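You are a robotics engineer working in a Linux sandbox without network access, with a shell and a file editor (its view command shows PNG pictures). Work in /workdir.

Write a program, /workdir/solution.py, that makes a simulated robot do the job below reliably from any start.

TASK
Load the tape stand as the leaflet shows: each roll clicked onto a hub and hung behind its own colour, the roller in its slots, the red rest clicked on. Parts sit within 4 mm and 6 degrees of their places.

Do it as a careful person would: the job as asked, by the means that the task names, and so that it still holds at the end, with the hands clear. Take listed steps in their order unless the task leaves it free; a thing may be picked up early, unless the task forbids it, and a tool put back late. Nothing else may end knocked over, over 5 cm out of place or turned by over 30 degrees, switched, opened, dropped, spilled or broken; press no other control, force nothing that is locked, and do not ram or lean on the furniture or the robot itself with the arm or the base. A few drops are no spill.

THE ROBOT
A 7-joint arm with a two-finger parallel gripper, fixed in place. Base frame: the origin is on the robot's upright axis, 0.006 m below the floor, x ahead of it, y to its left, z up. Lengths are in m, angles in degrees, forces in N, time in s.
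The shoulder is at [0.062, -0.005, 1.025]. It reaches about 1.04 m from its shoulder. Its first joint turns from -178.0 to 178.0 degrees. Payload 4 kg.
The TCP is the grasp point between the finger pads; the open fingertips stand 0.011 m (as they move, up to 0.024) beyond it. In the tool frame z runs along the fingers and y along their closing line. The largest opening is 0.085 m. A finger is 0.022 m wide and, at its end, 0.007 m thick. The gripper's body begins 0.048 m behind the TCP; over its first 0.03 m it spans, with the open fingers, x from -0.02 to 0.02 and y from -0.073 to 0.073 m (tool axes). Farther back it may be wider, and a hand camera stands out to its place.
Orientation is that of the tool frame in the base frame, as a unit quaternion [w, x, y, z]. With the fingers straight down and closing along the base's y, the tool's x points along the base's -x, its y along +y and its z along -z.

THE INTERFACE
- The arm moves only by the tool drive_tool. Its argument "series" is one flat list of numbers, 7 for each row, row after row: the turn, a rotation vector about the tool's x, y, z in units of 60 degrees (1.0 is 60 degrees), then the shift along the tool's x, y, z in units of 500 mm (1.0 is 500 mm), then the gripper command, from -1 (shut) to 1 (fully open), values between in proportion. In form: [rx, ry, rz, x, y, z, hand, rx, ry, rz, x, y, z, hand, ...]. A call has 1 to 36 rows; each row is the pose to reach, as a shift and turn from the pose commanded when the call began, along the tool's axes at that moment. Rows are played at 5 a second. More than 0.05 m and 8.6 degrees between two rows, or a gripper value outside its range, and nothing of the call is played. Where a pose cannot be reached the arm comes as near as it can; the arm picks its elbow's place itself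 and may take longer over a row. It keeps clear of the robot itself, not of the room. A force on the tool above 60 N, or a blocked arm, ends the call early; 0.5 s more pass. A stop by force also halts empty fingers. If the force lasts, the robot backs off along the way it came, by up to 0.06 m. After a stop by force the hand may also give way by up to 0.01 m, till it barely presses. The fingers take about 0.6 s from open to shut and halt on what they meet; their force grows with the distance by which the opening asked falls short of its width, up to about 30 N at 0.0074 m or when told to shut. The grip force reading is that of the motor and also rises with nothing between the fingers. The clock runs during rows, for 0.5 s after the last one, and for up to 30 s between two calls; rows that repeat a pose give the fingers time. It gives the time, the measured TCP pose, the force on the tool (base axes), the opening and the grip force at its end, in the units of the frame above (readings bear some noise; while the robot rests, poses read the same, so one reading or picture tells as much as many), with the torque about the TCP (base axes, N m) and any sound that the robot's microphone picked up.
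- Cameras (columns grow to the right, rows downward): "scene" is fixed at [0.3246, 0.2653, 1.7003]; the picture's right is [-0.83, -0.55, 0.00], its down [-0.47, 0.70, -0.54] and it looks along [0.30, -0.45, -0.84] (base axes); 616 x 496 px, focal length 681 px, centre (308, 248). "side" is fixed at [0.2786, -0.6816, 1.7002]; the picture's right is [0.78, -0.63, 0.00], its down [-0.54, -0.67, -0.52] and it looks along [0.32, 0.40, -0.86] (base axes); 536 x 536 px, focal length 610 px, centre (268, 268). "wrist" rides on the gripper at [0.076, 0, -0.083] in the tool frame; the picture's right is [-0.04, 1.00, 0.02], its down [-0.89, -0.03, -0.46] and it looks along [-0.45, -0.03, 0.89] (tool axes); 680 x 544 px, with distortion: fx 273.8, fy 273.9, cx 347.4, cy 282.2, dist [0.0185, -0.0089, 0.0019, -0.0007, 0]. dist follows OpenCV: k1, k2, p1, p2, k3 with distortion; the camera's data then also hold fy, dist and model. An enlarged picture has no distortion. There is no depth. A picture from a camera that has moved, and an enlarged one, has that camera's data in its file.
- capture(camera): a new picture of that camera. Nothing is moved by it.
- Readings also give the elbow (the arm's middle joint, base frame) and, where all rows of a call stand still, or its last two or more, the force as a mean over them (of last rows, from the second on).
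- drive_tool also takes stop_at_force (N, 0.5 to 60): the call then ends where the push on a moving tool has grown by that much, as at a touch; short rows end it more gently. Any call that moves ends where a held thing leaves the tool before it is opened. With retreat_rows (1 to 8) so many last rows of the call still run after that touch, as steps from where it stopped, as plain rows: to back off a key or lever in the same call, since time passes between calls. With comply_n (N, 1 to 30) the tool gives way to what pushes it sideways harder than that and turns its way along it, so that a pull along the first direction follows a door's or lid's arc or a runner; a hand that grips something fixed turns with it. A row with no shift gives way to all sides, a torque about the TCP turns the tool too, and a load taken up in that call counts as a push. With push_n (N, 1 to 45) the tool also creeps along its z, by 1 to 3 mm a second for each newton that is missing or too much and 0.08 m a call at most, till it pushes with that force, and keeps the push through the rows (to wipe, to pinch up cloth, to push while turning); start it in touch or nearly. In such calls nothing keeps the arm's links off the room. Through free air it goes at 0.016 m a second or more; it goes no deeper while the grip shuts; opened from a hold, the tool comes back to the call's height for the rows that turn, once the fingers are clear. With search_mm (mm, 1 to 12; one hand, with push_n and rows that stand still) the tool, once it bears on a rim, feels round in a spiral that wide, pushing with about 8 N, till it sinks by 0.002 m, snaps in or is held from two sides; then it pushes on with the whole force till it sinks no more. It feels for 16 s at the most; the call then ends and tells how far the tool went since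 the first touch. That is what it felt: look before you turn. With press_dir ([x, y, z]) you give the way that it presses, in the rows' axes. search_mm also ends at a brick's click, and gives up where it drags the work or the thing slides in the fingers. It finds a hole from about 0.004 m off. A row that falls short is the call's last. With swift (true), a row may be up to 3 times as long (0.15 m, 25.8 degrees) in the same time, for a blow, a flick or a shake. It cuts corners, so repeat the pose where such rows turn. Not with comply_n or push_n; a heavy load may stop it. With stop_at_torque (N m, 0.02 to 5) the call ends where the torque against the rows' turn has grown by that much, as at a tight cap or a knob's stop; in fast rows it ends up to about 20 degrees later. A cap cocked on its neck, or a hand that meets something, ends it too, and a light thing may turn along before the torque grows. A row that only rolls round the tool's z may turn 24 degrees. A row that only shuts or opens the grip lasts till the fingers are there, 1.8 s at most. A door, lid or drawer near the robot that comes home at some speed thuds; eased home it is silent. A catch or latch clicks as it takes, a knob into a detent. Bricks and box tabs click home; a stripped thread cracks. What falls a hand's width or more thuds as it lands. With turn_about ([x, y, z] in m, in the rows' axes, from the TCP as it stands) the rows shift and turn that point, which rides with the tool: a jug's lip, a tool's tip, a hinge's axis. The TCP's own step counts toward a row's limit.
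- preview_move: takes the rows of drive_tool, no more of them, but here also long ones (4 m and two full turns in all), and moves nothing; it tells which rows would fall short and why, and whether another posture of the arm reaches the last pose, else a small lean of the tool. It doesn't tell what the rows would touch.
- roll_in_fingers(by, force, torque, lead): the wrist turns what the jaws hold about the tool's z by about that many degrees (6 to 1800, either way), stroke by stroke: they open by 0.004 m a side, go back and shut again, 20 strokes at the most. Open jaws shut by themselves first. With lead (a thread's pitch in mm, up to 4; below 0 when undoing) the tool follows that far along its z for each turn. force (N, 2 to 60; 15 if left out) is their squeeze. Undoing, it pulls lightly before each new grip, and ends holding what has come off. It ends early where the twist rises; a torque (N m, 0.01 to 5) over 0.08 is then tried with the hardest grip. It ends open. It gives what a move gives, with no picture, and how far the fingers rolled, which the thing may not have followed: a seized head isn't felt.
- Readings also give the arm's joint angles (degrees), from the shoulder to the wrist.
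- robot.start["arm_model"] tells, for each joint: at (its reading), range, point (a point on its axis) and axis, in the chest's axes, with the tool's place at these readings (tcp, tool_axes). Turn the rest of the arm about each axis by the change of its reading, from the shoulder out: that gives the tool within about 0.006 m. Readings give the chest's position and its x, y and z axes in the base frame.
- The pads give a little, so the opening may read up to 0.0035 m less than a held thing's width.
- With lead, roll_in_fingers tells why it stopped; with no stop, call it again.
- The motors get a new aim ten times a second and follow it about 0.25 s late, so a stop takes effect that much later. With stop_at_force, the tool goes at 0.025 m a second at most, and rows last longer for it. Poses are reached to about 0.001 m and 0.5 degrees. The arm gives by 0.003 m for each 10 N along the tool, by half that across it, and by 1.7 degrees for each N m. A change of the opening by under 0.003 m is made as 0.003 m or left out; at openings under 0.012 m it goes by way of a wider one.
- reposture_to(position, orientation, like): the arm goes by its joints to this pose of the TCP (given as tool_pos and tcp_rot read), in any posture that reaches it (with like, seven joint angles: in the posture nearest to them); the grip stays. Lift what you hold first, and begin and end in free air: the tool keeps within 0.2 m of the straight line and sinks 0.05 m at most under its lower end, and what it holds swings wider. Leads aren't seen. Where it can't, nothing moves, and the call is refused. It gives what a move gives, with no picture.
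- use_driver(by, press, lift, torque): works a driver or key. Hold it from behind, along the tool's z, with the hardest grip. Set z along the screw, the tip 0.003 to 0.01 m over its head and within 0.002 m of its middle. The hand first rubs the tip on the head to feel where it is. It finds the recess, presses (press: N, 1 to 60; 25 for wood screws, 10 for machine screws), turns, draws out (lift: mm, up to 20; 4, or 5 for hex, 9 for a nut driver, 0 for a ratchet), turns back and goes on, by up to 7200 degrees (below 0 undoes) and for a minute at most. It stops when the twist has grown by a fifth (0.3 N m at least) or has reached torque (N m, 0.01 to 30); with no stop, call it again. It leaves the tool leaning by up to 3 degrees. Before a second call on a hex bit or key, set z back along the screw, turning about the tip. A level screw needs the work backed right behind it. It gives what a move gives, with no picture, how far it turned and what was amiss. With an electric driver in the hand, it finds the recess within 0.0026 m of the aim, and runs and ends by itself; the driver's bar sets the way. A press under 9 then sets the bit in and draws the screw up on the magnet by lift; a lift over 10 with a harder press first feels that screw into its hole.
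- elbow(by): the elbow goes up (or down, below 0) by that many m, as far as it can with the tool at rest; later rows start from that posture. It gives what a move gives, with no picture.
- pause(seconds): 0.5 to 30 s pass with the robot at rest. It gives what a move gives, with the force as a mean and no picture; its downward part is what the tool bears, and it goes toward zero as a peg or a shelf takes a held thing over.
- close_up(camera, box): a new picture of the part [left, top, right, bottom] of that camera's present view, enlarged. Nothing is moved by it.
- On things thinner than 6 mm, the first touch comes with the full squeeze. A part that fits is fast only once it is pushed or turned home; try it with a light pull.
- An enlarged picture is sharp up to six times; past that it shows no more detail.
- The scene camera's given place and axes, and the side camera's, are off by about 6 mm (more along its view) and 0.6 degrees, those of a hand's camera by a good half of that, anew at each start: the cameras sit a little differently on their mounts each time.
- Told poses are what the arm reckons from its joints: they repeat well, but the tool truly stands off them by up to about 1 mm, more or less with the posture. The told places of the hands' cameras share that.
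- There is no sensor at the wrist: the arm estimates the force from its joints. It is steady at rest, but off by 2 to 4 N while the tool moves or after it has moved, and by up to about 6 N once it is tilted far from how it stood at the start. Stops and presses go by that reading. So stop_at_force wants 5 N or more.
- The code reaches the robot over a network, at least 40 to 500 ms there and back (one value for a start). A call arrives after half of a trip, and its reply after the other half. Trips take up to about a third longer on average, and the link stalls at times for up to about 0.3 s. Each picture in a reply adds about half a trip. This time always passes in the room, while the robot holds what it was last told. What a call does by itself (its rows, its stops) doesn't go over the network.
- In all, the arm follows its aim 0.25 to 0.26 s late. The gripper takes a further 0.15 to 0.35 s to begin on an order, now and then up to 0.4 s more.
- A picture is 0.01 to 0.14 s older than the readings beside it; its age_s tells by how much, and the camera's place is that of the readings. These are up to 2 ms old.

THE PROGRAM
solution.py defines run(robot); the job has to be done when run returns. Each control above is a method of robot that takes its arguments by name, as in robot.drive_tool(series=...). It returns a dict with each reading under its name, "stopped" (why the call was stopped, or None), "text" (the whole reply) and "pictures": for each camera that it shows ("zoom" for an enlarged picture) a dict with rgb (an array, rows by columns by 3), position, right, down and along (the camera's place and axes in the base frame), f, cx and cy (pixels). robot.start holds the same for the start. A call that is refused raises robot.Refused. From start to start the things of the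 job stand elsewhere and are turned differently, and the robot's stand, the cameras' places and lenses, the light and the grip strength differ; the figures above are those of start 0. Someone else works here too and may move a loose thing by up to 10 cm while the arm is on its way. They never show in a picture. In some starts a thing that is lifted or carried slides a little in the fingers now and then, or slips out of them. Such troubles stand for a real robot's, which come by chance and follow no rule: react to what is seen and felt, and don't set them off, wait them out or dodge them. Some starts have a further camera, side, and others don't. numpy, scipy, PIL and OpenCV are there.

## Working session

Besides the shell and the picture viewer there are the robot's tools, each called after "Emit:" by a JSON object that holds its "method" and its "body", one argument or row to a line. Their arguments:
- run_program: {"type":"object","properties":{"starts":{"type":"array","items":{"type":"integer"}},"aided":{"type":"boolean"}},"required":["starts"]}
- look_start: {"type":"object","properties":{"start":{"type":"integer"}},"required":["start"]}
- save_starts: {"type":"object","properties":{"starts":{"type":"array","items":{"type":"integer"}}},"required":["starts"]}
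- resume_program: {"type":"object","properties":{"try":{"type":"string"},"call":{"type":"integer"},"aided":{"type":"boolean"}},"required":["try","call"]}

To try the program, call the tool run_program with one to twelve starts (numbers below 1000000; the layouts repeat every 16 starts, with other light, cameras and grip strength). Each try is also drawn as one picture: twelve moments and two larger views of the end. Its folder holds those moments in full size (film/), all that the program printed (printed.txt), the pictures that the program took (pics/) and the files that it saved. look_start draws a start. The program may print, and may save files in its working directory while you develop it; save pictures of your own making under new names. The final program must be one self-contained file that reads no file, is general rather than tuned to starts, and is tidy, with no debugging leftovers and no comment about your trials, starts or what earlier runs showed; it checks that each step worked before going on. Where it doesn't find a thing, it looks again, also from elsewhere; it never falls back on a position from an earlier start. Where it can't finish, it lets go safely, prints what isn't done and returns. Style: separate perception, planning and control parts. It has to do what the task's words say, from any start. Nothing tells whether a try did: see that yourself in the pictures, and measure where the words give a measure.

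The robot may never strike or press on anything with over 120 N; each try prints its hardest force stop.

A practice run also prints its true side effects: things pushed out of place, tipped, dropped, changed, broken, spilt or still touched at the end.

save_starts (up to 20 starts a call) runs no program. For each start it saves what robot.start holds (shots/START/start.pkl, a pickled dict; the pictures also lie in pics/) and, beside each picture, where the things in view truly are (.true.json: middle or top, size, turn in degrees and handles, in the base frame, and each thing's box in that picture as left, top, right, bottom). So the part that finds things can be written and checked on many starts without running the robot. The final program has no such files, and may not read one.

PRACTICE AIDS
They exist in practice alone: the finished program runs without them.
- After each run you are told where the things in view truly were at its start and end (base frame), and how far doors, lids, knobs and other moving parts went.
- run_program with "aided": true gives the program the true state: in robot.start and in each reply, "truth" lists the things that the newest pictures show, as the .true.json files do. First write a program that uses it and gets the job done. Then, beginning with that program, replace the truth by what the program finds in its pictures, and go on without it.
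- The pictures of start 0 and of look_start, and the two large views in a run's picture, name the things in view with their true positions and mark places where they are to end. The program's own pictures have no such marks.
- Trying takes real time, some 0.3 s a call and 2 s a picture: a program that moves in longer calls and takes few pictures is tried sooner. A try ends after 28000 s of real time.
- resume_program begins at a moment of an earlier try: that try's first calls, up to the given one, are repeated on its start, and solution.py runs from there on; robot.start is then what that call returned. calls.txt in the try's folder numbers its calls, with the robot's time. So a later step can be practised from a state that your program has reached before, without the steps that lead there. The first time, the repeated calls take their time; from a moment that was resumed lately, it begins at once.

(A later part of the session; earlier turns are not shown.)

View /workdir/runs/002_start12/pics/000_side.png

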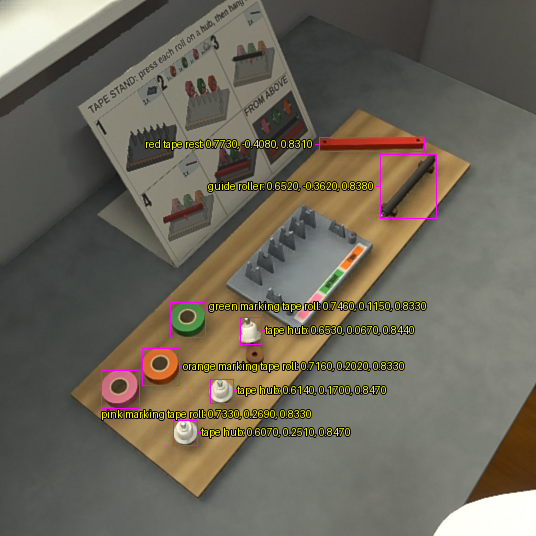

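```bash
mkdir -p /workdir/dev; cd /workdir; cat > dev/common.py <<'EOF'
import numpy as np, pickle
from scipy.spatial.transform import Rotation as Rot, Slerp

def quat_to_R(q): return Rot.from_quat([q[1],q[2],q[3],q[0]]).as_matrix()
def R_to_quat(R):
    q=Rot.from_matrix(R).as_quat(); return [float(q[3]),float(q[0]),float(q[1]),float(q[2])]
def Rz(d): return Rot.from_euler('z',d,degrees=True).as_matrix()
def Ry(d): return Rot.from_euler('y',d,degrees=True).as_matrix()
def Rx(d): return Rot.from_euler('x',d,degrees=True).as_matrix()
DOWN=np.diag([-1.,1,-1])
def project(pic,P):
    d=np.atleast_2d(P)-np.array(pic['position'])
    x=d@np.array(pic['right']);y=d@np.array(pic['down']);z=d@np.array(pic['along'])
    x=x/z;y=y/z
    if 'dist' in pic:
        k1,k2,p1,p2,k3=pic['dist']; r2=x*x+y*y; k=1+k1*r2+k2*r2**2+k3*r2**3
        x,y=x*k+2*p1*x*y+p2*(r2+2*x*x), y*k+p1*(r2+2*y*y)+2*p2*x*y
    return np.stack([pic['cx']+pic['f']*x,pic['cy']+pic.get('fy',pic['f'])*y],-1)
class Arm:
    def __init__(s,robot):
        s.r=robot; s.last=robot.start; s.p=np.array(s.last['tool_pos']); s.R=quat_to_R(s.last['tcp_rot']); s.g=1.0
    def move(s,p,R=None,g=None,step=0.045,turn=8,**kw):
        R=s.R if R is None else R; g=s.g if g is None else g
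        d=s.R.T@(np.array(p)-s.p); rv=Rot.from_matrix(s.R.T@R).as_rotvec(degrees=True)
        n=max(1,int(np.ceil(max(np.linalg.norm(d)/step,np.linalg.norm(rv)/turn))))
        assert n<=36
        rows=[]
        for i in range(1,n+1): rows+=list(rv*i/n/60)+list(d*i/n/.5)+[g]
        s.last=s.r.drive_tool(series=[float(x) for x in rows],**kw)
        s.p=np.array(p,float);s.R=R;s.g=g
        if s.last['stopped']:
            s.p=np.array(s.last['tool_pos']); s.R=quat_to_R(s.last['tcp_rot'])
        return s.last
EOF
cat > dev/e1.py <<'EOF'
def run(robot):
    a=Arm(robot)
    T=robot.start['truth']; print(T)
    T=T['things'] if isinstance(T,dict) else T
    base=[t for t in T if 'stand b' in t['name']][0]
    c=np.array(base['centre']); yaw=base['yaw']+90; Z=Rz(yaw)
    pics={}
    def cu(name,P,half):
        r=robot.capture(camera='wrist'); pics[name+'_w']=r['pictures']['wrist']
        u,v=project(r['pictures']['wrist'],P)[0]
        r=robot.close_up(camera='wrist',box=[int(u-half),int(v-half*.8),int(u+half),int(v+half*.8)])
        print(r['text']); z=r['pictures']['zoom']; print({k:(v if k!='rgb' else v.shape) for k,v in z.items()}); pics[name]=z
    r=a.move(c+Z@[-0.02,0,0.15],Z@DOWN); print(r['text'],list(r['pictures']))
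    r=a.move(c+Z@[0.0,0,0.2],Z@Ry(-35)@DOWN)
    cu('leaf',c+Z@[0.25,0,0.1],170)
    cu('leaf1',c+Z@[0.28,0.0,0.15],70)
    r=a.move(c+Z@[-0.02,0,0.08],Z@DOWN)
    cu('stand',c,200)
    cu('stand2',c+Z@[0.04,0.05,0],80)
    cu('stand3',c+Z@[-0.03,0.09,-0.01],80)
    r=a.move(c+Z@[0.0,-0.1,0.06],Z@Rz(90)@Ry(-35)@DOWN)
    cu('stand4',c+Z@[0,-0.08,0],200)
    hub=np.array([t for t in T if 'hub' in t['name']][1]['centre'])
    a.move(c+Z@[0,0,0.15],Z@DOWN)
    a.move(hub+Z@[-0.02,0,0.05],Z@Ry(-25)@DOWN)
    cu('hub',hub,80)
    roll=np.array([t for t in T if 'green' in t['name']][0]['centre'])
    a.move(roll+Z@[0,0,0.06],Z@DOWN)
    cu('roll',roll,80)
    a.move(c+Z@[0,0,0.15],Z@DOWN)
    rl=np.array([t for t in T if 'roller' in t['name']][0]['centre'])
    a.move(rl+Z@[0,0.05,0.06],Z@DOWN)
    cu('roller',rl+Z@[0,0.07,0],80)
    rl=np.array([t for t in T if 'rest' in t['name']][0]['centre'])
    a.move(rl+Z@[0,0.05,0.06],Z@DOWN)
    cu('rest',rl+Z@[0,0.07,0],80)
    pickle.dump(pics,open('e1.pkl','wb'))
EOF
cat dev/common.py dev/e1.py > solution.py
```

```text
(no output)
```

Emit:
{"method": "run_program", "body": {
  "starts": [1],
  "aided": true
}}

```text
start 1: the program ran to its end; ended at 25 s after 30 calls; force stops 0; side effects: none; picture: runs/003_start1/film.png
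truly, at the start (base frame, m): tape hub middle [0.532, -0.144, 0.874], turned -99.0 degrees; tape hub middle [0.546, -0.06, 0.874], turned -99.0 degrees; tape hub middle [0.559, 0.023, 0.874], turned -99.0 degrees; guide roller middle [0.448, -0.602, 0.865], turned -9.0 degrees; pink marking tape roll middle [0.617, -0.152, 0.859], turned 35.0 degrees; green marking tape roll middle [0.659, -0.09, 0.859], turned 108.0 degrees; orange marking tape roll middle [0.68, 0.026, 0.859], turned 112.0 degrees; red tape rest middle [0.562, -0.648, 0.858], turned -97.0 degrees; tape stand base middle [0.546, -0.337, 0.882], turned -99.0 degrees; tape stand parts board middle [0.561, -0.339, 0.85], turned -99.0 degrees
truly, at the end (base frame, m): tape hub middle [0.532, -0.144, 0.874], turned -99.0 degrees; tape hub middle [0.546, -0.06, 0.874], turned -99.0 degrees; tape hub middle [0.559, 0.023, 0.874], turned -99.0 degrees; guide roller middle [0.448, -0.602, 0.865], turned -9.0 degrees; pink marking tape roll middle [0.617, -0.152, 0.859], turned 35.0 degrees; green marking tape roll middle [0.659, -0.09, 0.859], turned 108.0 degrees; orange marking tape roll middle [0.68, 0.026, 0.859], turned 112.0 degrees; red tape rest middle [0.562, -0.648, 0.858], turned -97.0 degrees; tape stand base middle [0.546, -0.337, 0.882], turned -99.0 degrees; tape stand parts board middle [0.561, -0.339, 0.85], turned -99.0 degrees; tape stand leaflet middle [0.823, -0.414, 0.986], turned -102.0 degrees
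5.1, 'cx': 386.3, 'cy': -69.8, 'age_s': 0.02, 'rgb': (545, 680, 3)}
1.71 times; it has an f, cx and cy of its own
{'position': array([ 0.4512, -0.3268,  1.0434]), 'right': array([0.1389, 0.9891, 0.0489]), 'down': array([ 0.8715, -0.1456,  0.4681]), 'along': array([ 0.4701, -0.0223, -0.8823]), 'f': 409.0, 'cx': 350.2, 'cy': 255.0, 'age_s': 0.022, 'rgb': (545, 680, 3)}
4.25 times; it has an f, cx and cy of its own
{'position': array([ 0.4511, -0.3268,  1.0434]), 'right': array([0.1389, 0.9891, 0.049 ]), 'down': array([ 0.8714, -0.1456,  0.4684]), 'along': array([ 0.4704, -0.0223, -0.8822]), 'f': 1019.8, 'cx': 125.8, 'cy': 62.1, 'age_s': 0.038, 'rgb': (545, 680, 3)}
4.25 times; it has an f, cx and cy of its own
{'position': array([ 0.4511, -0.3269,  1.0435]), 'right': array([0.1389, 0.9891, 0.0489]), 'down': array([ 0.8712, -0.1455,  0.4687]), 'along': array([ 0.4707, -0.0224, -0.882 ]), 'f': 1019.4, 'cx': -123.7, 'cy': 402.8, 'age_s': 0.03, 'rgb': (545, 680, 3)}
1.71 times; it has an f, cx and cy of its own
{'position': array([ 0.4941, -0.5187,  0.9774]), 'right': array([-0.929 ,  0.3564,  0.1   ]), 'down': array([0.2696, 0.4668, 0.8423]), 'along': array([ 0.2536,  0.8094, -0.5298]), 'f': 409.4, 'cx': 366.7, 'cy': 334.4, 'age_s': 0.015, 'rgb': (545, 680, 3)}
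4.26 times; it has an f, cx and cy of its own
{'position': array([ 0.5218, -0.0145,  0.9489]), 'right': array([ 0.3528,  0.9347, -0.0434]), 'down': array([ 0.6277, -0.2021,  0.7518]), 'along': array([ 0.694 , -0.2925, -0.6579]), 'f': 1022.0, 'cx': 744.8, 'cy': 679.3, 'age_s': 0.021, 'rgb': (545, 680, 3)}
4.25 times; it has an f, cx and cy of its own
{'position': array([ 0.6541, -0.0786,  0.9703]), 'right': array([ 0.376 ,  0.926 , -0.0362]), 'down': array([ 0.8343, -0.3212,  0.448 ]), 'along': array([ 0.4033, -0.1986, -0.8932]), 'f': 1019.8, 'cx': 384.6, 'cy': 687.4, 'age_s': 0.019, 'rgb': (545, 680, 3)}
4.25 times; it has an f, cx and cy of its own
{'position': array([ 0.3472, -0.4774,  1.0202]), 'right': array([ 0.3732,  0.9271, -0.0362]), 'down': array([ 0.8357, -0.3189,  0.4472]), 'along': array([ 0.403 , -0.1972, -0.8937]), 'f': 1019.8, 'cx': 359.1, 'cy': 53.8, 'age_s': 0.042, 'rgb': (545, 680, 3)}
4.25 times; it has an f, cx and cy of its own
{'position': array([ 0.4261, -0.5354,  1.0148]), 'right': array([ 0.3697,  0.9284, -0.0366]), 'down': array([ 0.8345, -0.3144,  0.4525]), 'along': array([ 0.4086, -0.1979, -0.8911]), 'f': 1019.8, 'cx': 244.5, 'cy': -44.0, 'age_s': 0.023, 'rgb': (545, 680, 3)}
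```

```bash
cd /workdir/runs/003_start1; ls . pics; cat calls.txt | cut -c1-200; head -c 3500 printed.txt; python3 -c "
import pickle,numpy as np
from PIL import Image
P=pickle.load(open('e1.pkl','rb'))
def m(names,f):
    ims=[P[n]['rgb'][:544,:680] for n in names]
    Image.fromarray(np.vstack([np.hstack(ims[:2]),np.hstack(ims[2:])])).save(f)
m(['leaf','leaf1','stand_w','leaf_w'],'/tmp/a.png')
m(['stand','stand2','stand3','stand4'],'/tmp/b.png')
m(['hub','roll','roller','rest'],'/tmp/c.png')
"
```

```text
.:
calls.txt
e1.pkl
film
film.png
pics
printed.txt
solution.py

pics:
000_scene.json
000_scene.png
000_side.json
000_side.png
000_wrist.json
000_wrist.png
003_wrist.json
003_wrist.png
004_zoom.json
004_zoom.png
005_wrist.json
005_wrist.png
006_zoom.json
006_zoom.png
009_wrist.json
009_wrist.png
010_zoom.json
010_zoom.png
011_wrist.json
011_wrist.png
012_zoom.json
012_zoom.png
013_wrist.json
013_wrist.png
014_zoom.json
014_zoom.png
016_wrist.json
016_wrist.png
017_zoom.json
017_zoom.png
021_wrist.json
021_wrist.png
022_zoom.json
022_zoom.png
024_wrist.json
024_wrist.png
025_zoom.json
025_zoom.png
029_wrist.json
029_wrist.png
030_zoom.json
030_zoom.png
032_wrist.json
032_wrist.png
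033_zoom.json
033_zoom.png
1 1.6 s drive_tool
2 3.2 s drive_tool
3 3.3 s capture
4 3.5 s close_up
5 3.7 s capture
6 3.9 s close_up
7 5.7 s drive_tool
8 5.8 s capture
9 6.0 s close_up
10 6.2 s capture
11 6.4 s close_up
12 6.5 s capture
13 6.7 s close_up
14 9.8 s drive_tool
15 9.9 s capture
16 10.1 s close_up
17 13.3 s drive_tool
18 15.4 s drive_tool
19 15.5 s capture
20 15.7 s close_up
21 17.9 s drive_tool
22 18.0 s capture
23 18.2 s close_up
24 20.3 s drive_tool
25 22.1 s drive_tool
26 22.2 s capture
27 22.4 s close_up
28 24.5 s drive_tool
29 24.6 s capture
30 24.8 s close_up
[{'name': 'tape hub', 'centre': [0.532, -0.144, 0.874], 'size': [0.036, 0.036, 0.047], 'yaw': -99.0, 'tilt': 0, 'foot_top_z': [0.851, 0.898]}, {'name': 'tape hub', 'centre': [0.546, -0.06, 0.874], 'size': [0.036, 0.036, 0.047], 'yaw': -99.0, 'tilt': 0, 'foot_top_z': [0.851, 0.898]}, {'name': 'tape hub', 'centre': [0.559, 0.023, 0.874], 'size': [0.036, 0.036, 0.047], 'yaw': -99.0, 'tilt': 0, 'foot_top_z': [0.851, 0.898]}, {'name': 'guide roller', 'centre': [0.448, -0.602, 0.865], 'size': [0.018, 0.018, 0.198], 'yaw': -9.0, 'tilt': 90, 'foot_top_z': [0.854, 0.875]}, {'name': 'pink marking tape roll', 'centre': [0.617, -0.152, 0.859], 'size': [0.056, 0.055, 0.019], 'yaw': 35.0, 'tilt': 0, 'foot_top_z': [0.85, 0.869]}, {'name': 'green marking tape roll', 'centre': [0.659, -0.09, 0.859], 'size': [0.056, 0.055, 0.019], 'yaw': 108.0, 'tilt': 0, 'foot_top_z': [0.85, 0.869]}, {'name': 'orange marking tape roll', 'centre': [0.68, 0.026, 0.859], 'size': [0.056, 0.055, 0.019], 'yaw': 112.0, 'tilt': 0, 'foot_top_z': [0.85, 0.869]}, {'name': 'red tape rest', 'centre': [0.562, -0.648, 0.858], 'size': [0.21, 0.018, 0.016], 'yaw': -97.0, 'tilt': 0, 'foot_top_z': [0.85, 0.866]}, {'name': 'tape stand base', 'centre':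 [0.546, -0.337, 0.882], 'size': [0.228, 0.159, 0.064], 'yaw': -99.0, 'tilt': 0, 'foot_top_z': [0.85, 0.914]}, {'name': 'tape stand parts board', 'centre': [0.561, -0.339, 0.85], 'size': [0.832, 0.268, 0.025], 'yaw': -99.0, 'tilt': 0, 'foot_top_z': [0.838, 0.863]}]
t: 1.6
tool_pos: [0.5262, -0.3345, 1.0323]
tcp_rot: [-0.002, 0.077, 0.997, 0.0]
contact_force: [-0.6, -1.8, 0.5]
wrist_torque: [0.27, -0.07, -0.04]
grip_width: 0.0853
grip_force: 0.0
joint angles: [-24.8, 39.1, 24.8, 54.8, -15.2, 89.0, -143.9]
elbow: [0.2998, -0.118, 1.35]
joints allow a turn about the tool's z of: [40.0, -350.0]
chest position: [-0.0001, 0.0002, 1.0249]
chest axes: [[1.0, 0.0, 0.0], [0.0, 1.0, 0.0], [0.0, 0.0, 1.0]] []
2.01 times; it has an f, cx and cy of its own
{'position': array([ 0.4383, -0.3257,  1.1061]), 'right': array([0.1104, 0.9934, 0.0308]), 'down': array([ 0.4533, -0.0778,  0.8879]), 'along': array([ 0.8845, -0.0842, -0.4589]), 'f': 481.0, 'cx': 358.3, 'cy': 204.0, 'age_s': 0.018, 'rgb': (545, 680, 3)}
4.86 times; it has an f, cx and cy of its own
{'position': array([ 0.4384, -0.3257,  1.106 ]), 'right': array([0.1101, 0.9934, 0.0308]), 'down': array([ 0.4538, -0.0778,  0.8877]), 'along': array([ 0.8843, -0.0838, -0.4594]), 'f': 1165.1, 'cx': 386.3, 'cy': -69.8, 'age_s': 0.02, 'rgb': (545, 680, 3)}
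1.71 times; it has an f, cx and cy of its own
{'position': array([ 0.4512, -0.3268,  1.0434]), 'right': array([0.1389, 0.9891, 0.0489]), 'down': array([ 0.8715, -0.1456,  0.4681]), 'along': array([ 0.4701, -0.0223, -0.8823]), 'f': 409.0, 'cx': 350.2, 'cy': 255.0, 'age_s': 0.022, 'rgb': (545, 680, 3)}
4.25 times; it has an f, cx and cy of its own
{'position': array([ 0.4511, -0.3268,  1.0434]), 'right': array([0.1389, 0.9891, 0.049 ]), 'down': array([ 0.8714, -0.1456,  0.4684]), 'along': array([ 0.4704, -0.0223, -0.8822]), 'f': 1019.8, 'cx': 125.8, 'cy': 62.1, 'age_s': 0.038, 'rgb': (545, 680, 3)}
4.25 times; it has an f, cx and cy of its own
{'position': array([ 0.4511, -0.3269,  1.0435]), 'right': array([0.1389, 0.9891, 0.0489]), 'down': array([ 0.8712, -0.1455,  0.4687]), 'along': array([ 0.4707, -0.0224, -0.882 ]), 'f': 1019.4, 'cx': -123.7, 'cy': 402.8, 'age_s': 0.03, 'rgb': (545, 680, 3)}
1.71 times; it has an f, cx and cy of its own
{'position': array(
```

View /tmp/a.png

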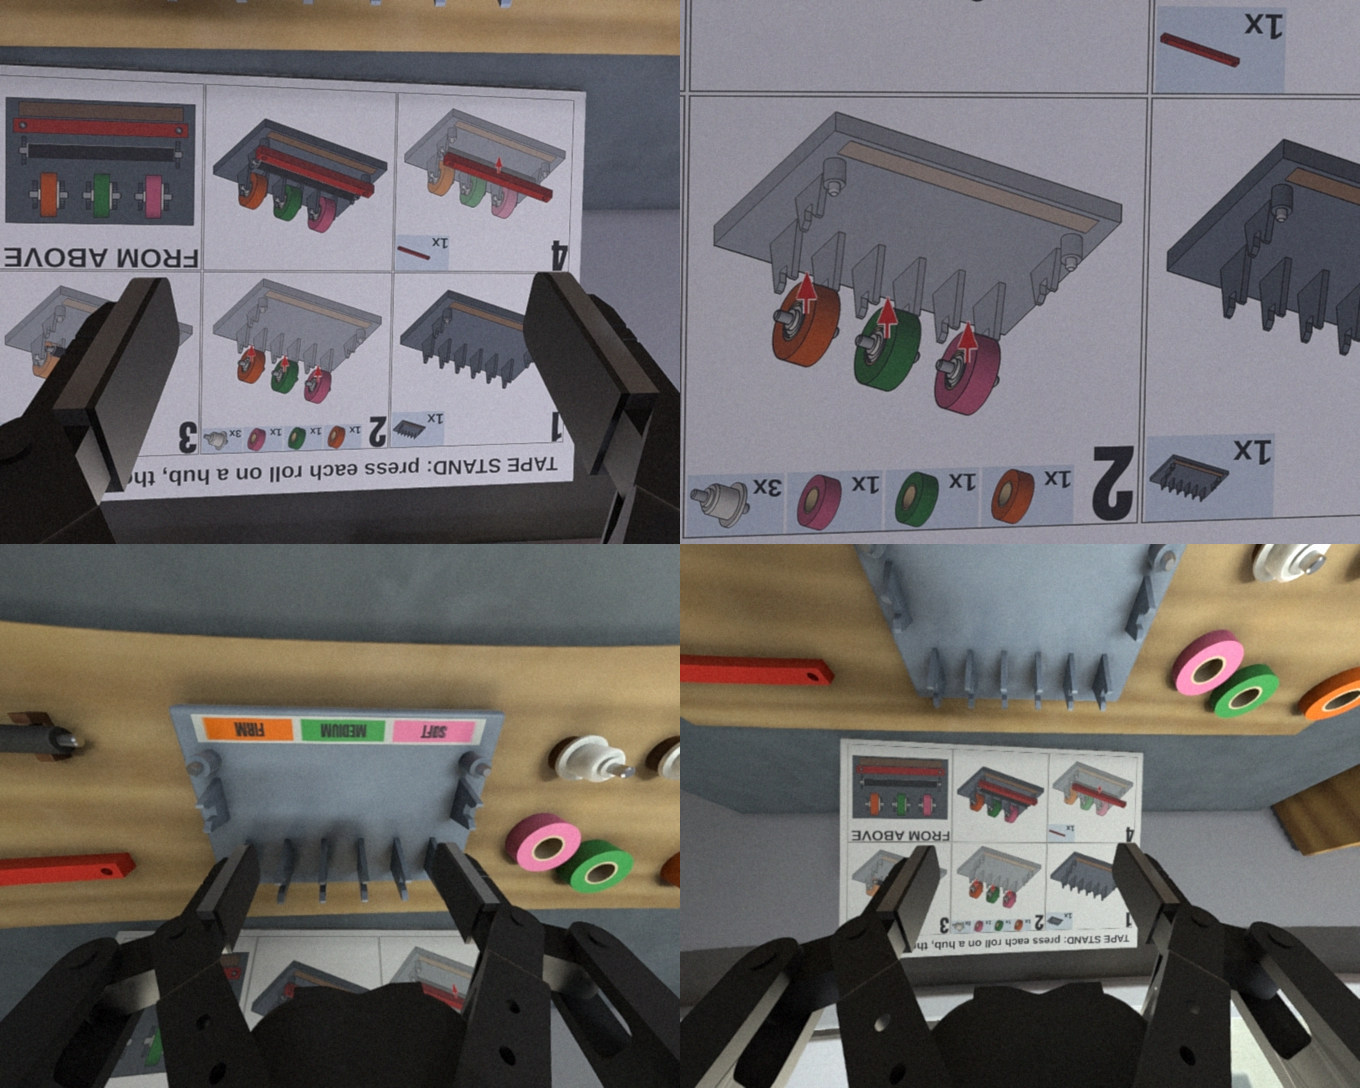

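View /tmp/b.png

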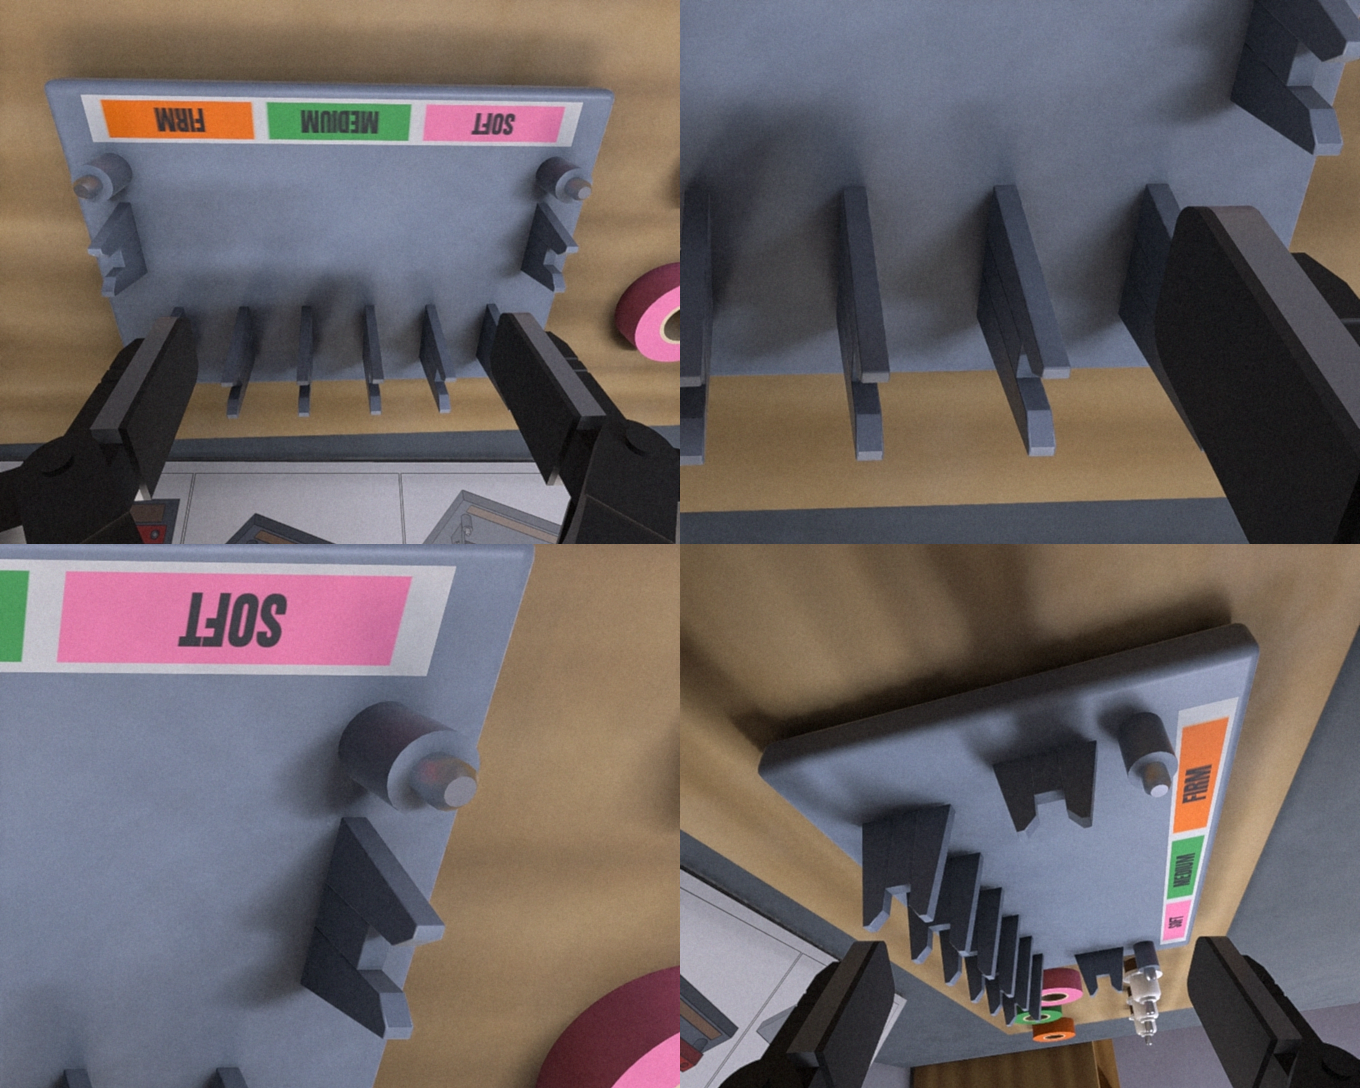

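View /tmp/c.png

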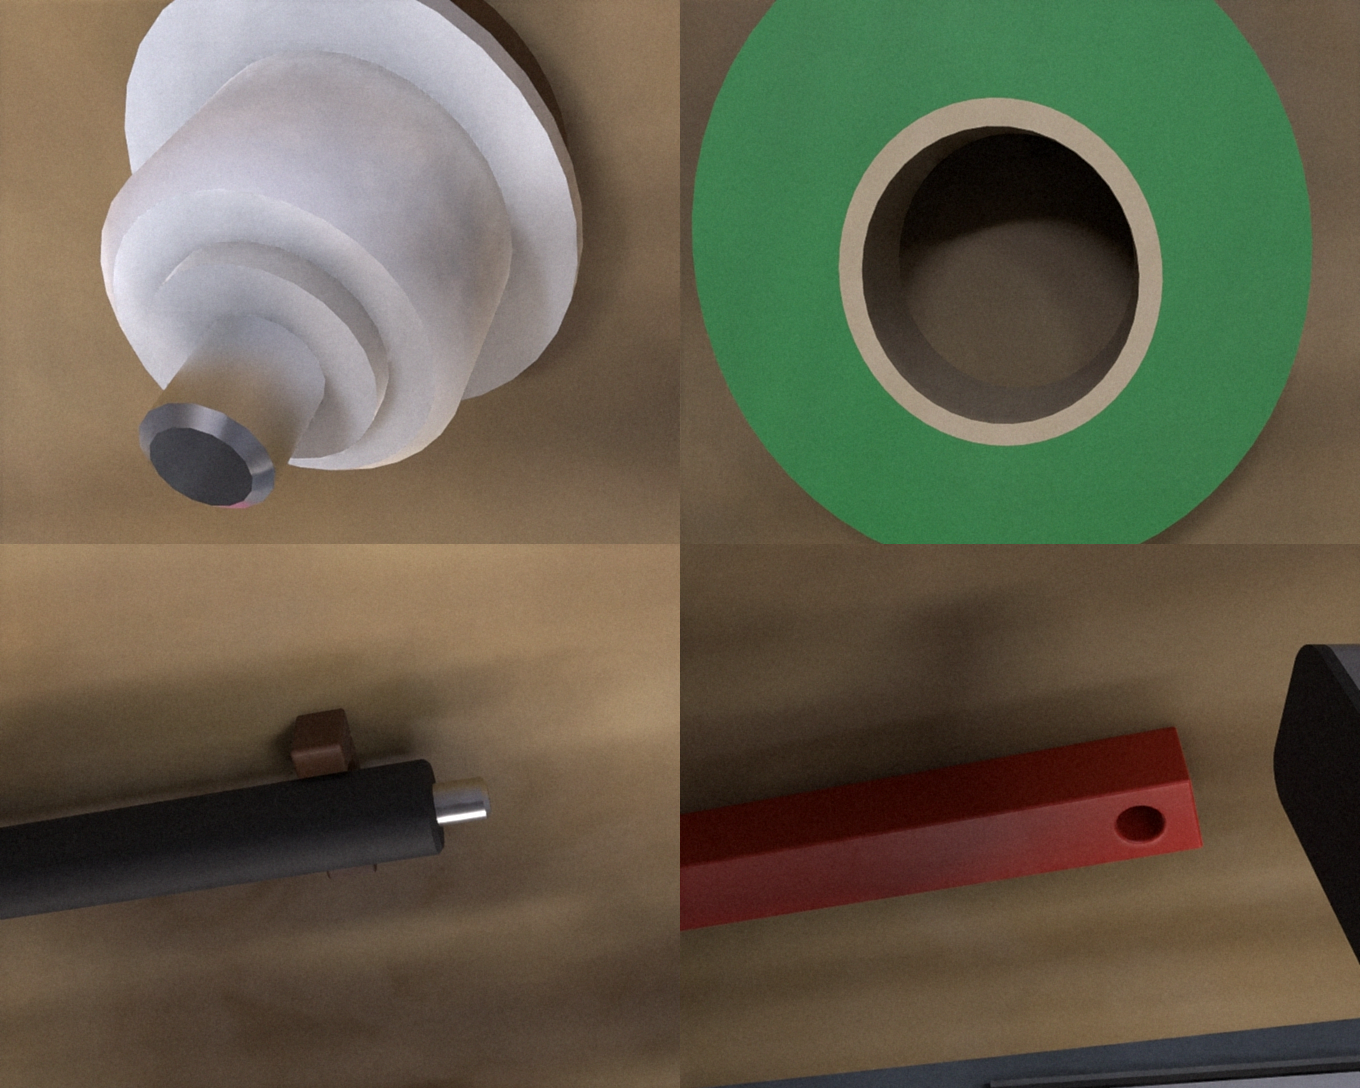

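Emit:
{"method": "save_starts", "body": {
  "starts": [16,17,19,28,35,44,1003,1004,500012,500003]
}}

```text
shots/16: start.pkl, pics/000_scene.true.json, pics/000_wrist.true.json, pics/000_side.true.json
shots/17: start.pkl, pics/000_scene.true.json, pics/000_wrist.true.json, pics/000_side.true.json
shots/19: start.pkl, pics/000_scene.true.json, pics/000_wrist.true.json, pics/000_side.true.json
shots/28: start.pkl, pics/000_scene.true.json, pics/000_wrist.true.json, pics/000_side.true.json
shots/35: start.pkl, pics/000_scene.true.json, pics/000_wrist.true.json, pics/000_side.true.json
shots/44: start.pkl, pics/000_scene.true.json, pics/000_wrist.true.json, pics/000_side.true.json
shots/1003: start.pkl, pics/000_scene.true.json, pics/000_wrist.true.json, pics/000_side.true.json
shots/1004: start.pkl, pics/000_scene.true.json, pics/000_wrist.true.json, pics/000_side.true.json
shots/500012: start.pkl, pics/000_scene.true.json, pics/000_wrist.true.json, pics/000_side.true.json
shots/500003: start.pkl, pics/000_scene.true.json, pics/000_wrist.true.json, pics/000_side.true.json
```

```bash
cd /workdir; python3 -c "
import json,os,pickle
for s in [16,17,19,28,35,44,1003,1004,500012,500003]:
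    seen={}
    for c in ['scene','side']:
        f=f'shots/{s}/pics/000_{c}.true.json'
        if not os.path.exists(f): continue
        for t in json.load(open(f))['things']:
            seen[(t['name'],tuple(t['centre']))]=t
    print('--',s,s%16)
    for t in seen.values():
        if 'hub' in t['name'] or 'rest' in t['name']: print('  ',t['name'][:12].ljust(12),t['centre'],t['size'][0],t['yaw'],t['tilt'])
for s in list(range(8))+[16,17,19]:
    d=pickle.load(open(f'shots/{s}/start.pkl','rb')); w=d['pictures']['wrist']
    import numpy as np
    D=np.diag([-1,1,-1])
    print(s,d['joint angles'],w['rgb'].shape,w['f'],w['dist'],np.round(D@(w['position']-d['tool_pos']),3),np.round(D@w['along'],2))
"
```

```text
-- 16 0
   tape hub     [0.644, -0.155, 0.728] 0.032 -96.0 0
   tape hub     [0.652, -0.081, 0.728] 0.032 -96.0 0
   tape hub     [0.661, -0.007, 0.728] 0.032 -176.0 0
   red tape res [0.646, -0.628, 0.713] 0.186 63.0 0
-- 17 1
   tape hub     [0.532, -0.144, 0.874] 0.036 -99.0 0
   tape hub     [0.546, -0.06, 0.874] 0.036 -99.0 0
   tape hub     [0.559, 0.023, 0.874] 0.036 -99.0 0
   red tape res [0.562, -0.648, 0.858] 0.21 -97.0 0
-- 19 3
   tape hub     [0.589, -0.037, 0.75] 0.031 -113.0 0
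   tape hub     [0.568, 0.067, 0.749] 0.031 42.0 0
   tape hub     [0.591, 0.111, 0.75] 0.031 -91.0 0
   red tape res [0.679, -0.478, 0.735] 0.185 -131.0 0
-- 28 12
   tape hub     [0.652, 0.065, 0.843] 0.035 20.0 37
   tape hub     [0.614, 0.17, 0.847] 0.035 -85.0 0
   tape hub     [0.607, 0.251, 0.847] 0.035 -85.0 0
   red tape res [0.773, -0.408, 0.831] 0.204 44.0 0
-- 35 3
   tape hub     [0.589, -0.037, 0.75] 0.031 -113.0 0
   tape hub     [0.568, 0.067, 0.749] 0.031 42.0 0
   tape hub     [0.591, 0.111, 0.75] 0.031 -91.0 0
   red tape res [0.679, -0.478, 0.735] 0.185 -131.0 0
-- 44 12
   tape hub     [0.652, 0.065, 0.843] 0.035 20.0 37
   tape hub     [0.614, 0.17, 0.847] 0.035 -85.0 0
   tape hub     [0.607, 0.251, 0.847] 0.035 -85.0 0
   red tape res [0.773, -0.408, 0.831] 0.204 44.0 0
-- 1003 11
   tape hub     [0.596, -0.158, 0.856] 0.036 -52.0 0
   tape hub     [0.609, -0.074, 0.856] 0.036 -99.0 0
   tape hub     [0.622, 0.011, 0.856] 0.036 -120.0 0
   red tape res [0.584, -0.714, 0.84] 0.213 29.0 0
-- 1004 12
   tape hub     [0.652, 0.067, 0.844] 0.035 18.0 36
   tape hub     [0.614, 0.17, 0.847] 0.035 -85.0 0
   tape hub     [0.607, 0.251, 0.847] 0.035 -85.0 0
   red tape res [0.773, -0.408, 0.831] 0.204 44.0 0
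-- 500012 12
   tape hub     [0.651, 0.065, 0.843] 0.035 20.0 37
   tape hub     [0.614, 0.169, 0.847] 0.035 -85.0 0
   tape hub     [0.607, 0.251, 0.847] 0.035 -85.0 0
   red tape res [0.773, -0.408, 0.831] 0.204 44.0 0
-- 500003 3
   tape hub     [0.589, -0.037, 0.75] 0.031 -113.0 0
   tape hub     [0.568, 0.067, 0.749] 0.031 42.0 0
   tape hub     [0.591, 0.111, 0.75] 0.031 -91.0 0
   red tape res [0.679, -0.478, 0.735] 0.185 -131.0 0
0 [26.1, 27.7, -15.9, 82.9, 7.7, 70.3, 137.1] (544, 680, 3) 273.8 [ 0.0185 -0.0089  0.0019 -0.0007  0.    ] [ 0.077  0.    -0.083] [-0.46 -0.03  0.89]
1 [-12.6, 12.5, 22.4, 73.9, -4.7, 94.5, -146.0] (544, 680, 3) 239.8 [ 0.0038  0.0088  0.     -0.0008  0.    ] [ 0.075 -0.005 -0.082] [-0.46  0.05  0.88]
2 [-111.6, -28.2, -71.8, 89.6, -26.9, 98.7, -142.4] (544, 680, 3) 289.9 [ 0.0132 -0.0156  0.0003  0.0012  0.    ] [ 0.081  0.001 -0.083] [-0.5   0.    0.87]
3 [36.6, 15.0, -7.1, 87.7, 1.9, 77.5, 136.2] (544, 680, 3) 315.3 [ 0.0094 -0.0143 -0.0017 -0.0019  0.    ] [ 0.078  0.005 -0.085] [-0.4   0.02  0.92]
4 [15.9, 18.1, 31.2, 82.6, -9.4, 81.8, -164.6] (544, 680, 3) 248.1 [ 0.0545 -0.0041 -0.0002 -0.0006  0.    ] [ 0.078  0.001 -0.085] [-0.46  0.03  0.89]
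5 [0.5, 28.6, -38.2, 64.1, 17.2, 92.6, 145.7] (544, 680, 3) 287.1 [ 0.0128 -0.0069 -0.0007  0.0011  0.    ] [ 0.076 -0.001 -0.081] [-0.39  0.03  0.92]
6 [-0.4, 33.2, -36.4, 93.2, 21.9, 60.8, 137.6] (544, 680, 3) 247.9 [ 0.0217  0.0023 -0.     -0.0013  0.    ] [ 0.079 -0.001 -0.081] [-0.41  0.06  0.91]
7 [-1.5, 13.6, 30.7, 88.1, -7.1, 80.1, -147.4] (544, 680, 3) 273.3 [ 0.008  -0.0065  0.0006  0.0006  0.    ] [ 0.076  0.003 -0.084] [-0.44  0.    0.9 ]
16 [-32.4, 37.3, -54.8, 82.8, 30.7, 75.7, 155.6] (544, 680, 3) 287.4 [ 0.0341 -0.0199  0.0019 -0.0007  0.    ] [ 0.084  0.001 -0.079] [-0.45  0.05  0.89]
17 [45.0, 31.8, 94.1, 82.6, -32.3, 98.5, -135.4] (544, 680, 3) 260.2 [ 0.006   0.0042  0.0001 -0.0022  0.    ] [ 0.079 -0.001 -0.085] [-0.39 -0.    0.92]
19 [10.2, 19.1, 31.2, 81.8, -9.9, 81.8, -158.9] (544, 680, 3) 250.8 [ 0.0524 -0.008  -0.     -0.0003  0.    ] [ 0.083 -0.006 -0.082] [-0.36  0.05  0.93]
```

```bash
cd /workdir; cat > dev/common.py <<'EOF'
import numpy as np, pickle
from scipy.spatial.transform import Rotation as Rot, Slerp
np.set_printoptions(precision=4,suppress=True,linewidth=160)
def quat_to_R(q): return Rot.from_quat([q[1],q[2],q[3],q[0]]).as_matrix()
def R_to_quat(R):
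    q=Rot.from_matrix(R).as_quat(); return [float(q[3]),float(q[0]),float(q[1]),float(q[2])]
def Rz(d): return Rot.from_euler('z',d,degrees=True).as_matrix()
def Ry(d): return Rot.from_euler('y',d,degrees=True).as_matrix()
def Rx(d): return Rot.from_euler('x',d,degrees=True).as_matrix()
DOWN=np.diag([1.,-1,-1])
def ori(yaw,tilt=0):
    "camera towards azimuth yaw; tilt>0: fingers swing towards the camera side (camera on top)"
    return Rz(yaw)@Ry(-tilt)@DOWN
def project(pic,P):
    d=np.atleast_2d(P)-np.array(pic['position'])
    x=d@np.array(pic['right']);y=d@np.array(pic['down']);z=d@np.array(pic['along'])
    x=x/z;y=y/z
    if 'dist' in pic:
        k1,k2,p1,p2,k3=pic['dist']; r2=x*x+y*y; k=1+k1*r2+k2*r2**2+k3*r2**3
        x,y=x*k+2*p1*x*y+p2*(r2+2*x*x), y*k+p1*(r2+2*y*y)+2*p2*x*y
    return np.stack([pic['cx']+pic['f']*x,pic['cy']+pic.get('fy',pic['f'])*y],-1)
class Arm:
    def __init__(s,robot):
        s.r=robot; s.g=1.0; s.upd(robot.start); s.pics={}
    def upd(s,r):
        s.last=r; s.p=np.array(r['tool_pos']); s.R=quat_to_R(r['tcp_rot']); return r
    def rows(s,p,R,g,step=0.045,turn=8):
        d=s.R.T@(np.array(p)-s.p); rv=Rot.from_matrix(s.R.T@R).as_rotvec(degrees=True)
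        n=max(1,int(np.ceil(max(np.linalg.norm(d)/step,np.linalg.norm(rv)/turn))))
        assert n<=36
        rows=[]
        for i in range(1,n+1): rows+=list(rv*i/n/60)+list(d*i/n/.5)+[g]
        return [float(x) for x in rows]
    def move(s,p,R=None,step=0.045,turn=8,hold=0,**kw):
        R=s.R if R is None else R
        rows=s.rows(p,R,s.g,step,turn); rows+=rows[-7:]*hold
        r=s.upd(s.r.drive_tool(series=rows,**kw))
        if not kw and np.linalg.norm(s.p-p)>0.003 or r['stopped']: print('MOVE',s.p-p,r['stopped'],s.extra())
        return r
    def grip(s,w):
        s.g=float(np.clip(w/0.085*2-1,-1,1))
        return s.upd(s.r.drive_tool(series=[0,0,0,0,0,0,s.g]))
    def extra(s):
        return [l for l in s.last['text'].split('\n') if not l.startswith(('t:','tool_pos','tcp_rot','contact_f','wrist_t','grip_','joint','elbow','chest'))]
    def log(s,m):
        r=s.last; print(m,'t',r['t'],s.p,'F',r['contact_force'],'T',r['wrist_torque'],'w',r['grip_width'],r['grip_force'],s.extra())
    def repost(s,p,R,like=None):
        kw={} if like is None else {'like':[float(x) for x in like]}
        return s.upd(s.r.reposture_to(position=[float(x) for x in p],orientation=R_to_quat(R),**kw))
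    def cap(s,name,cam='wrist'):
        r=s.r.capture(camera=cam); p=r['pictures'][cam]; p['tool']=(s.p,s.R); p['truth']=r.get('truth'); s.pics[name]=p; return p
    def cu(s,name,P,half,cam='wrist',ref=None):
        ref=ref or s.cap(name+'_w',cam)
        u,v=project(ref,P)[0]; H,W=ref['rgb'].shape[:2]; hv=half*H/W
        u=np.clip(u,half,W-half);v=np.clip(v,hv,H-hv)
        r=s.r.close_up(camera=cam,box=[int(u-half),int(v-hv),int(u+half),int(v+hv)])
        p=r['pictures']['zoom'];p['tool']=(s.p,s.R); s.pics[name]=p; return p
    def save(s): pickle.dump(s.pics,open('pics.pkl','wb'))
def find(T,n): return [t for t in T if n in t['name']]
EOF
cat > dev/e2.py <<'EOF'
def run(robot):
    a=Arm(robot)
    T=robot.start['truth']
    base=find(T,'stand b')[0]
    c=np.array(base['centre']); yaw=base['yaw']+90; Z=Rz(yaw)
    r=a.repost(c+[0,0,0.2],ori(yaw),[30,30,0,70,0,80,-30]); print(r['text'])
    print(robot.preview_move(series=a.rows(a.p+[0.6,0,0],a.R,1)))
    print(robot.preview_move(series=a.rows(a.p+[0.05,0,0],a.R,1)))
    print({k:v for k,v in robot.capture(camera='wrist').items() if k not in('pictures','truth')})
    sc=robot.start['pictures']['scene']; az=np.degrees(np.arctan2(*(c-sc['position'])[[1,0]]))
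    # hand, square to the scene camera
    P=c+[0,0,0.10]
    v=P+[0,0,.05]-sc['position']; v/=np.linalg.norm(v)
    x=np.cross([0,0,1],v); x/=-np.linalg.norm(x); z=np.cross(x,v); 
    if z[2]>0: z=-z
    R=np.stack([x,np.cross(z,x),z],1)
    a.move(P,R); a.cu('hand_side',P-R[:,2]*0.09,100,'scene')
    a.grip(0.055); a.cu('hand_side55',P-R[:,2]*0.02,45,'scene')
    a.move(P,R@Rz(-90)); a.cu('hand_front55',P-R[:,2]*0.06,75,'scene')
    a.grip(0.018); a.cu('hand_front18',P-R[:,2]*0.06,75,'scene')
    a.grip(0.085)
    a.move(c+[0,0,0.2],ori(yaw))
    cam=np.array([0.076,0,-0.083])
    def view(name,target,azim,elev,dist,half=None):
        # camera at azimuth/elevation from the target, target 8 deg off the tool axis
        R=ori(yaw+azim,-(90-elev)+8)
        C=target+dist*Rz(yaw+azim)@[np.cos(np.radians(elev)),0,np.sin(np.radians(elev))]
        a.move(C-R@cam,R,hold=2)
        w=a.cap(name+'_w')
        if half: a.cu(name,target,half,ref=w)
        print(name,a.p,a.last['joint angles'])
    view('s0',c,0,90,0.2,150)
    view('s1',c,90,90,0.22,160)
    view('s2',c,90,55,0.22,130)
    view('s3',c,45,120,0.22,150)
    view('s4',c,0,130,0.2,150)
    view('s5',c,-45,120,0.22,150)
    view('s6',c,-90,90,0.22,160)
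    view('s7',c+Z@[0,-0.05,0.01],-90,35,0.2,120)
    view('s8',c+Z@[0,-0.05,0.01],-90,20,0.22,100)
    a.move(c+[0,0,0.2],ori(yaw-90))
    a.move(c+Z@[0.0,0,0.2],ori(yaw,60)); 
    a.cu('leaf',c+Z@[0.22,-0.13,0.03],50)
    a.cu('leaf2',c+Z@[0.22,-0.0,0.03],70)
    hub=np.array(find(T,'hub')[2]['centre'])
    a.move(hub+[0,0,0.2],ori(yaw))
    view('h0',hub,0,90,0.16,55)
    view('h1',hub,90,60,0.16,55)
    view('h2',hub,90,15,0.16,55)
    view('h3',hub,90,90,0.16,55)
    view('h4',hub,0,120,0.16,55)
    view('h5',hub,-90,120,0.16,55)
    a.save()
EOF
cat dev/common.py dev/e2.py > solution.py
cat > dev/mont.py <<'EOF'
import pickle,numpy as np,sys,glob,cv2
from PIL import Image
def mont(ims,f='/tmp/a.png',cols=2,w=680,h=544):
    out=[]
    for im in ims:
        k=min(w/im.shape[1],h/im.shape[0]); r=cv2.resize(im,None,fx=k,fy=k,interpolation=cv2.INTER_AREA) if abs(k-1)>0.01 else im
        o=np.zeros((h,w,3),np.uint8); r=r[:h,:w]; o[:r.shape[0],:r.shape[1]]=r; out.append(o)
    while len(out)%cols: out.append(np.zeros((h,w,3),np.uint8))
    Image.fromarray(np.vstack([np.hstack(out[i:i+cols]) for i in range(0,len(out),cols)])).save(f)
if __name__=='__main__':
    P=pickle.load(open(glob.glob(f'/workdir/runs/{sys.argv[1]}*/pics.pkl')[0],'rb'))
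    n=sys.argv[3:]
    if len(n)<=4: mont([P[k]['rgb'] for k in n],sys.argv[2])
    else: mont([P[k]['rgb'] for k in n],sys.argv[2],3,500,400)
EOF
```

```text
(no output)
```

Emit:
{"method": "run_program", "body": {
  "starts": [1],
  "aided": true
}}

```text
start 1: the program ran to its end; ended at 71 s after 70 calls; force stops 0; side effects: none; picture: runs/005_start1/film.png
truly, at the start (base frame, m): tape hub middle [0.532, -0.144, 0.874], turned -99.0 degrees; tape hub middle [0.546, -0.06, 0.874], turned -99.0 degrees; tape hub middle [0.559, 0.023, 0.874], turned -99.0 degrees; guide roller middle [0.448, -0.602, 0.865], turned -9.0 degrees; pink marking tape roll middle [0.617, -0.152, 0.859], turned 35.0 degrees; green marking tape roll middle [0.659, -0.09, 0.859], turned 108.0 degrees; orange marking tape roll middle [0.68, 0.026, 0.859], turned 112.0 degrees; red tape rest middle [0.562, -0.648, 0.858], turned -97.0 degrees; tape stand base middle [0.546, -0.337, 0.882], turned -99.0 degrees; tape stand parts board middle [0.561, -0.339, 0.85], turned -99.0 degrees
truly, at the end (base frame, m): tape hub middle [0.532, -0.144, 0.874], turned -99.0 degrees; tape hub middle [0.546, -0.06, 0.874], turned -99.0 degrees; tape hub middle [0.559, 0.023, 0.874], turned -99.0 degrees; guide roller middle [0.448, -0.602, 0.865], turned -9.0 degrees; pink marking tape roll middle [0.617, -0.152, 0.859], turned 35.0 degrees; green marking tape roll middle [0.659, -0.09, 0.859], turned 108.0 degrees; orange marking tape roll middle [0.68, 0.026, 0.859], turned 112.0 degrees; red tape rest middle [0.562, -0.648, 0.858], turned -97.0 degrees; tape stand base middle [0.546, -0.337, 0.882], turned -99.0 degrees
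ze': [0.228, 0.159, 0.064], 'yaw': -99.0, 'tilt': 0, 'foot_top_z': [0.85, 0.914]}, {'name': 'tape stand parts board', 'centre': [0.561, -0.339, 0.85], 'size': [0.832, 0.268, 0.025], 'yaw': -99.0, 'tilt': 0, 'foot_top_z': [0.838, 0.863]}, {'name': 'tape stand leaflet', 'centre': [0.823, -0.414, 0.986], 'size': [0.469, 0.203, 0.295], 'yaw': -102.0, 'tilt': 0, 'foot_top_z': [0.838, 1.133]}], 'pictures': {}}
{'stopped': None, 'text': 'taken', 'taken': ''}
s0 [ 0.4824 -0.3263  0.9889] [-33.3, 28.1, 11.0, 80.8, -10.6, 65.1, 37.7]
s1 [ 0.5362 -0.4001  1.0091] [-45.5, 52.6, -8.3, 31.5, -0.2, 100.3, 121.2]
s2 [ 0.5487 -0.3167  1.0232] [-17.8, 33.9, 3.2, 69.7, 25.6, 72.5, 94.4]
s3 [ 0.4495 -0.4066  0.9609] [-71.1, 43.0, -10.6, 71.8, -31.1, 74.7, 109.7]
s4 [ 0.4305 -0.3188  0.9236] [-83.1, 26.8, -25.8, 127.9, -98.5, 26.1, 145.6]
s5 [ 0.476  -0.2405  0.9595] [31.5, 20.7, 61.1, 124.6, -176.4, -11.3, 145.3]
s6 [ 0.5557 -0.2746  1.0086] [-22.0, 35.4, 5.5, 64.2, -175.4, -78.3, 106.5]
MOVE [0.0102 0.0638 0.0018] None ['out of reach, approached as far as the arm can: row 5 (row 5: joint 5, 6 at its end (1 is at the shoulder); short by 0.018 m and 6.0 degrees)']
s7 [ 0.5404 -0.3732  1.0075] [-50.5, 64.6, -30.6, 12.9, -174.8, -117.0, 116.6]
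MOVE [0.0176 0.11   0.0121] None ['out of reach, approached as far as the arm can: row 1 (row 1: joint 5, 6 at its end (1 is at the shoulder); short by 0.022 m and 7.0 degrees)']
s8 [ 0.5405 -0.3729  1.0075] [-50.5, 64.6, -30.6, 12.8, -174.8, -117.1, 116.6]
h0 [0.496  0.0332 0.941 ] [-39.1, 35.7, -68.9, 104.1, -136.6, -61.0, 126.1]
MOVE [-0.0178  0.0097 -0.0075] None ['out of reach, approached as far as the arm can: row 9 (row 9: joint 6, 7 at its end (1 is at the shoulder); short by 0.004 m and 4.0 degrees)']
h1 [0.5378 0.0114 0.9566] [-25.3, 69.5, -100.9, 81.2, -105.2, -117.3, 175.5]
MOVE [-0.0291 -0.0581  0.0037] None ['out of reach, approached as far as the arm can: row 1 (row 1: joint 6, 7 at its end (1 is at the shoulder); short by 0.007 m and 6.0 degrees)']
h2 [0.5375 0.0128 0.9566] [-24.7, 69.2, -100.3, 81.2, -105.1, -117.5, 175.4]
MOVE [-0.0121  0.0519  0.0138] None ['out of reach, approached as far as the arm can: row 1 (row 1: joint 6, 7 at its end (1 is at the shoulder); short by 0.011 m and 6.0 degrees)']
h3 [0.5369 0.012  0.955 ] [-25.3, 69.4, -100.7, 81.9, -105.1, -117.0, 175.6]
h4 [0.4713 0.0372 0.9006] [-37.8, 48.7, -86.6, 140.0, -78.3, -71.9, 60.5]
h5 [0.5721 0.1108 0.8998] [10.0, 61.1, -47.3, 61.7, -120.0, -106.6, 28.7]
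```

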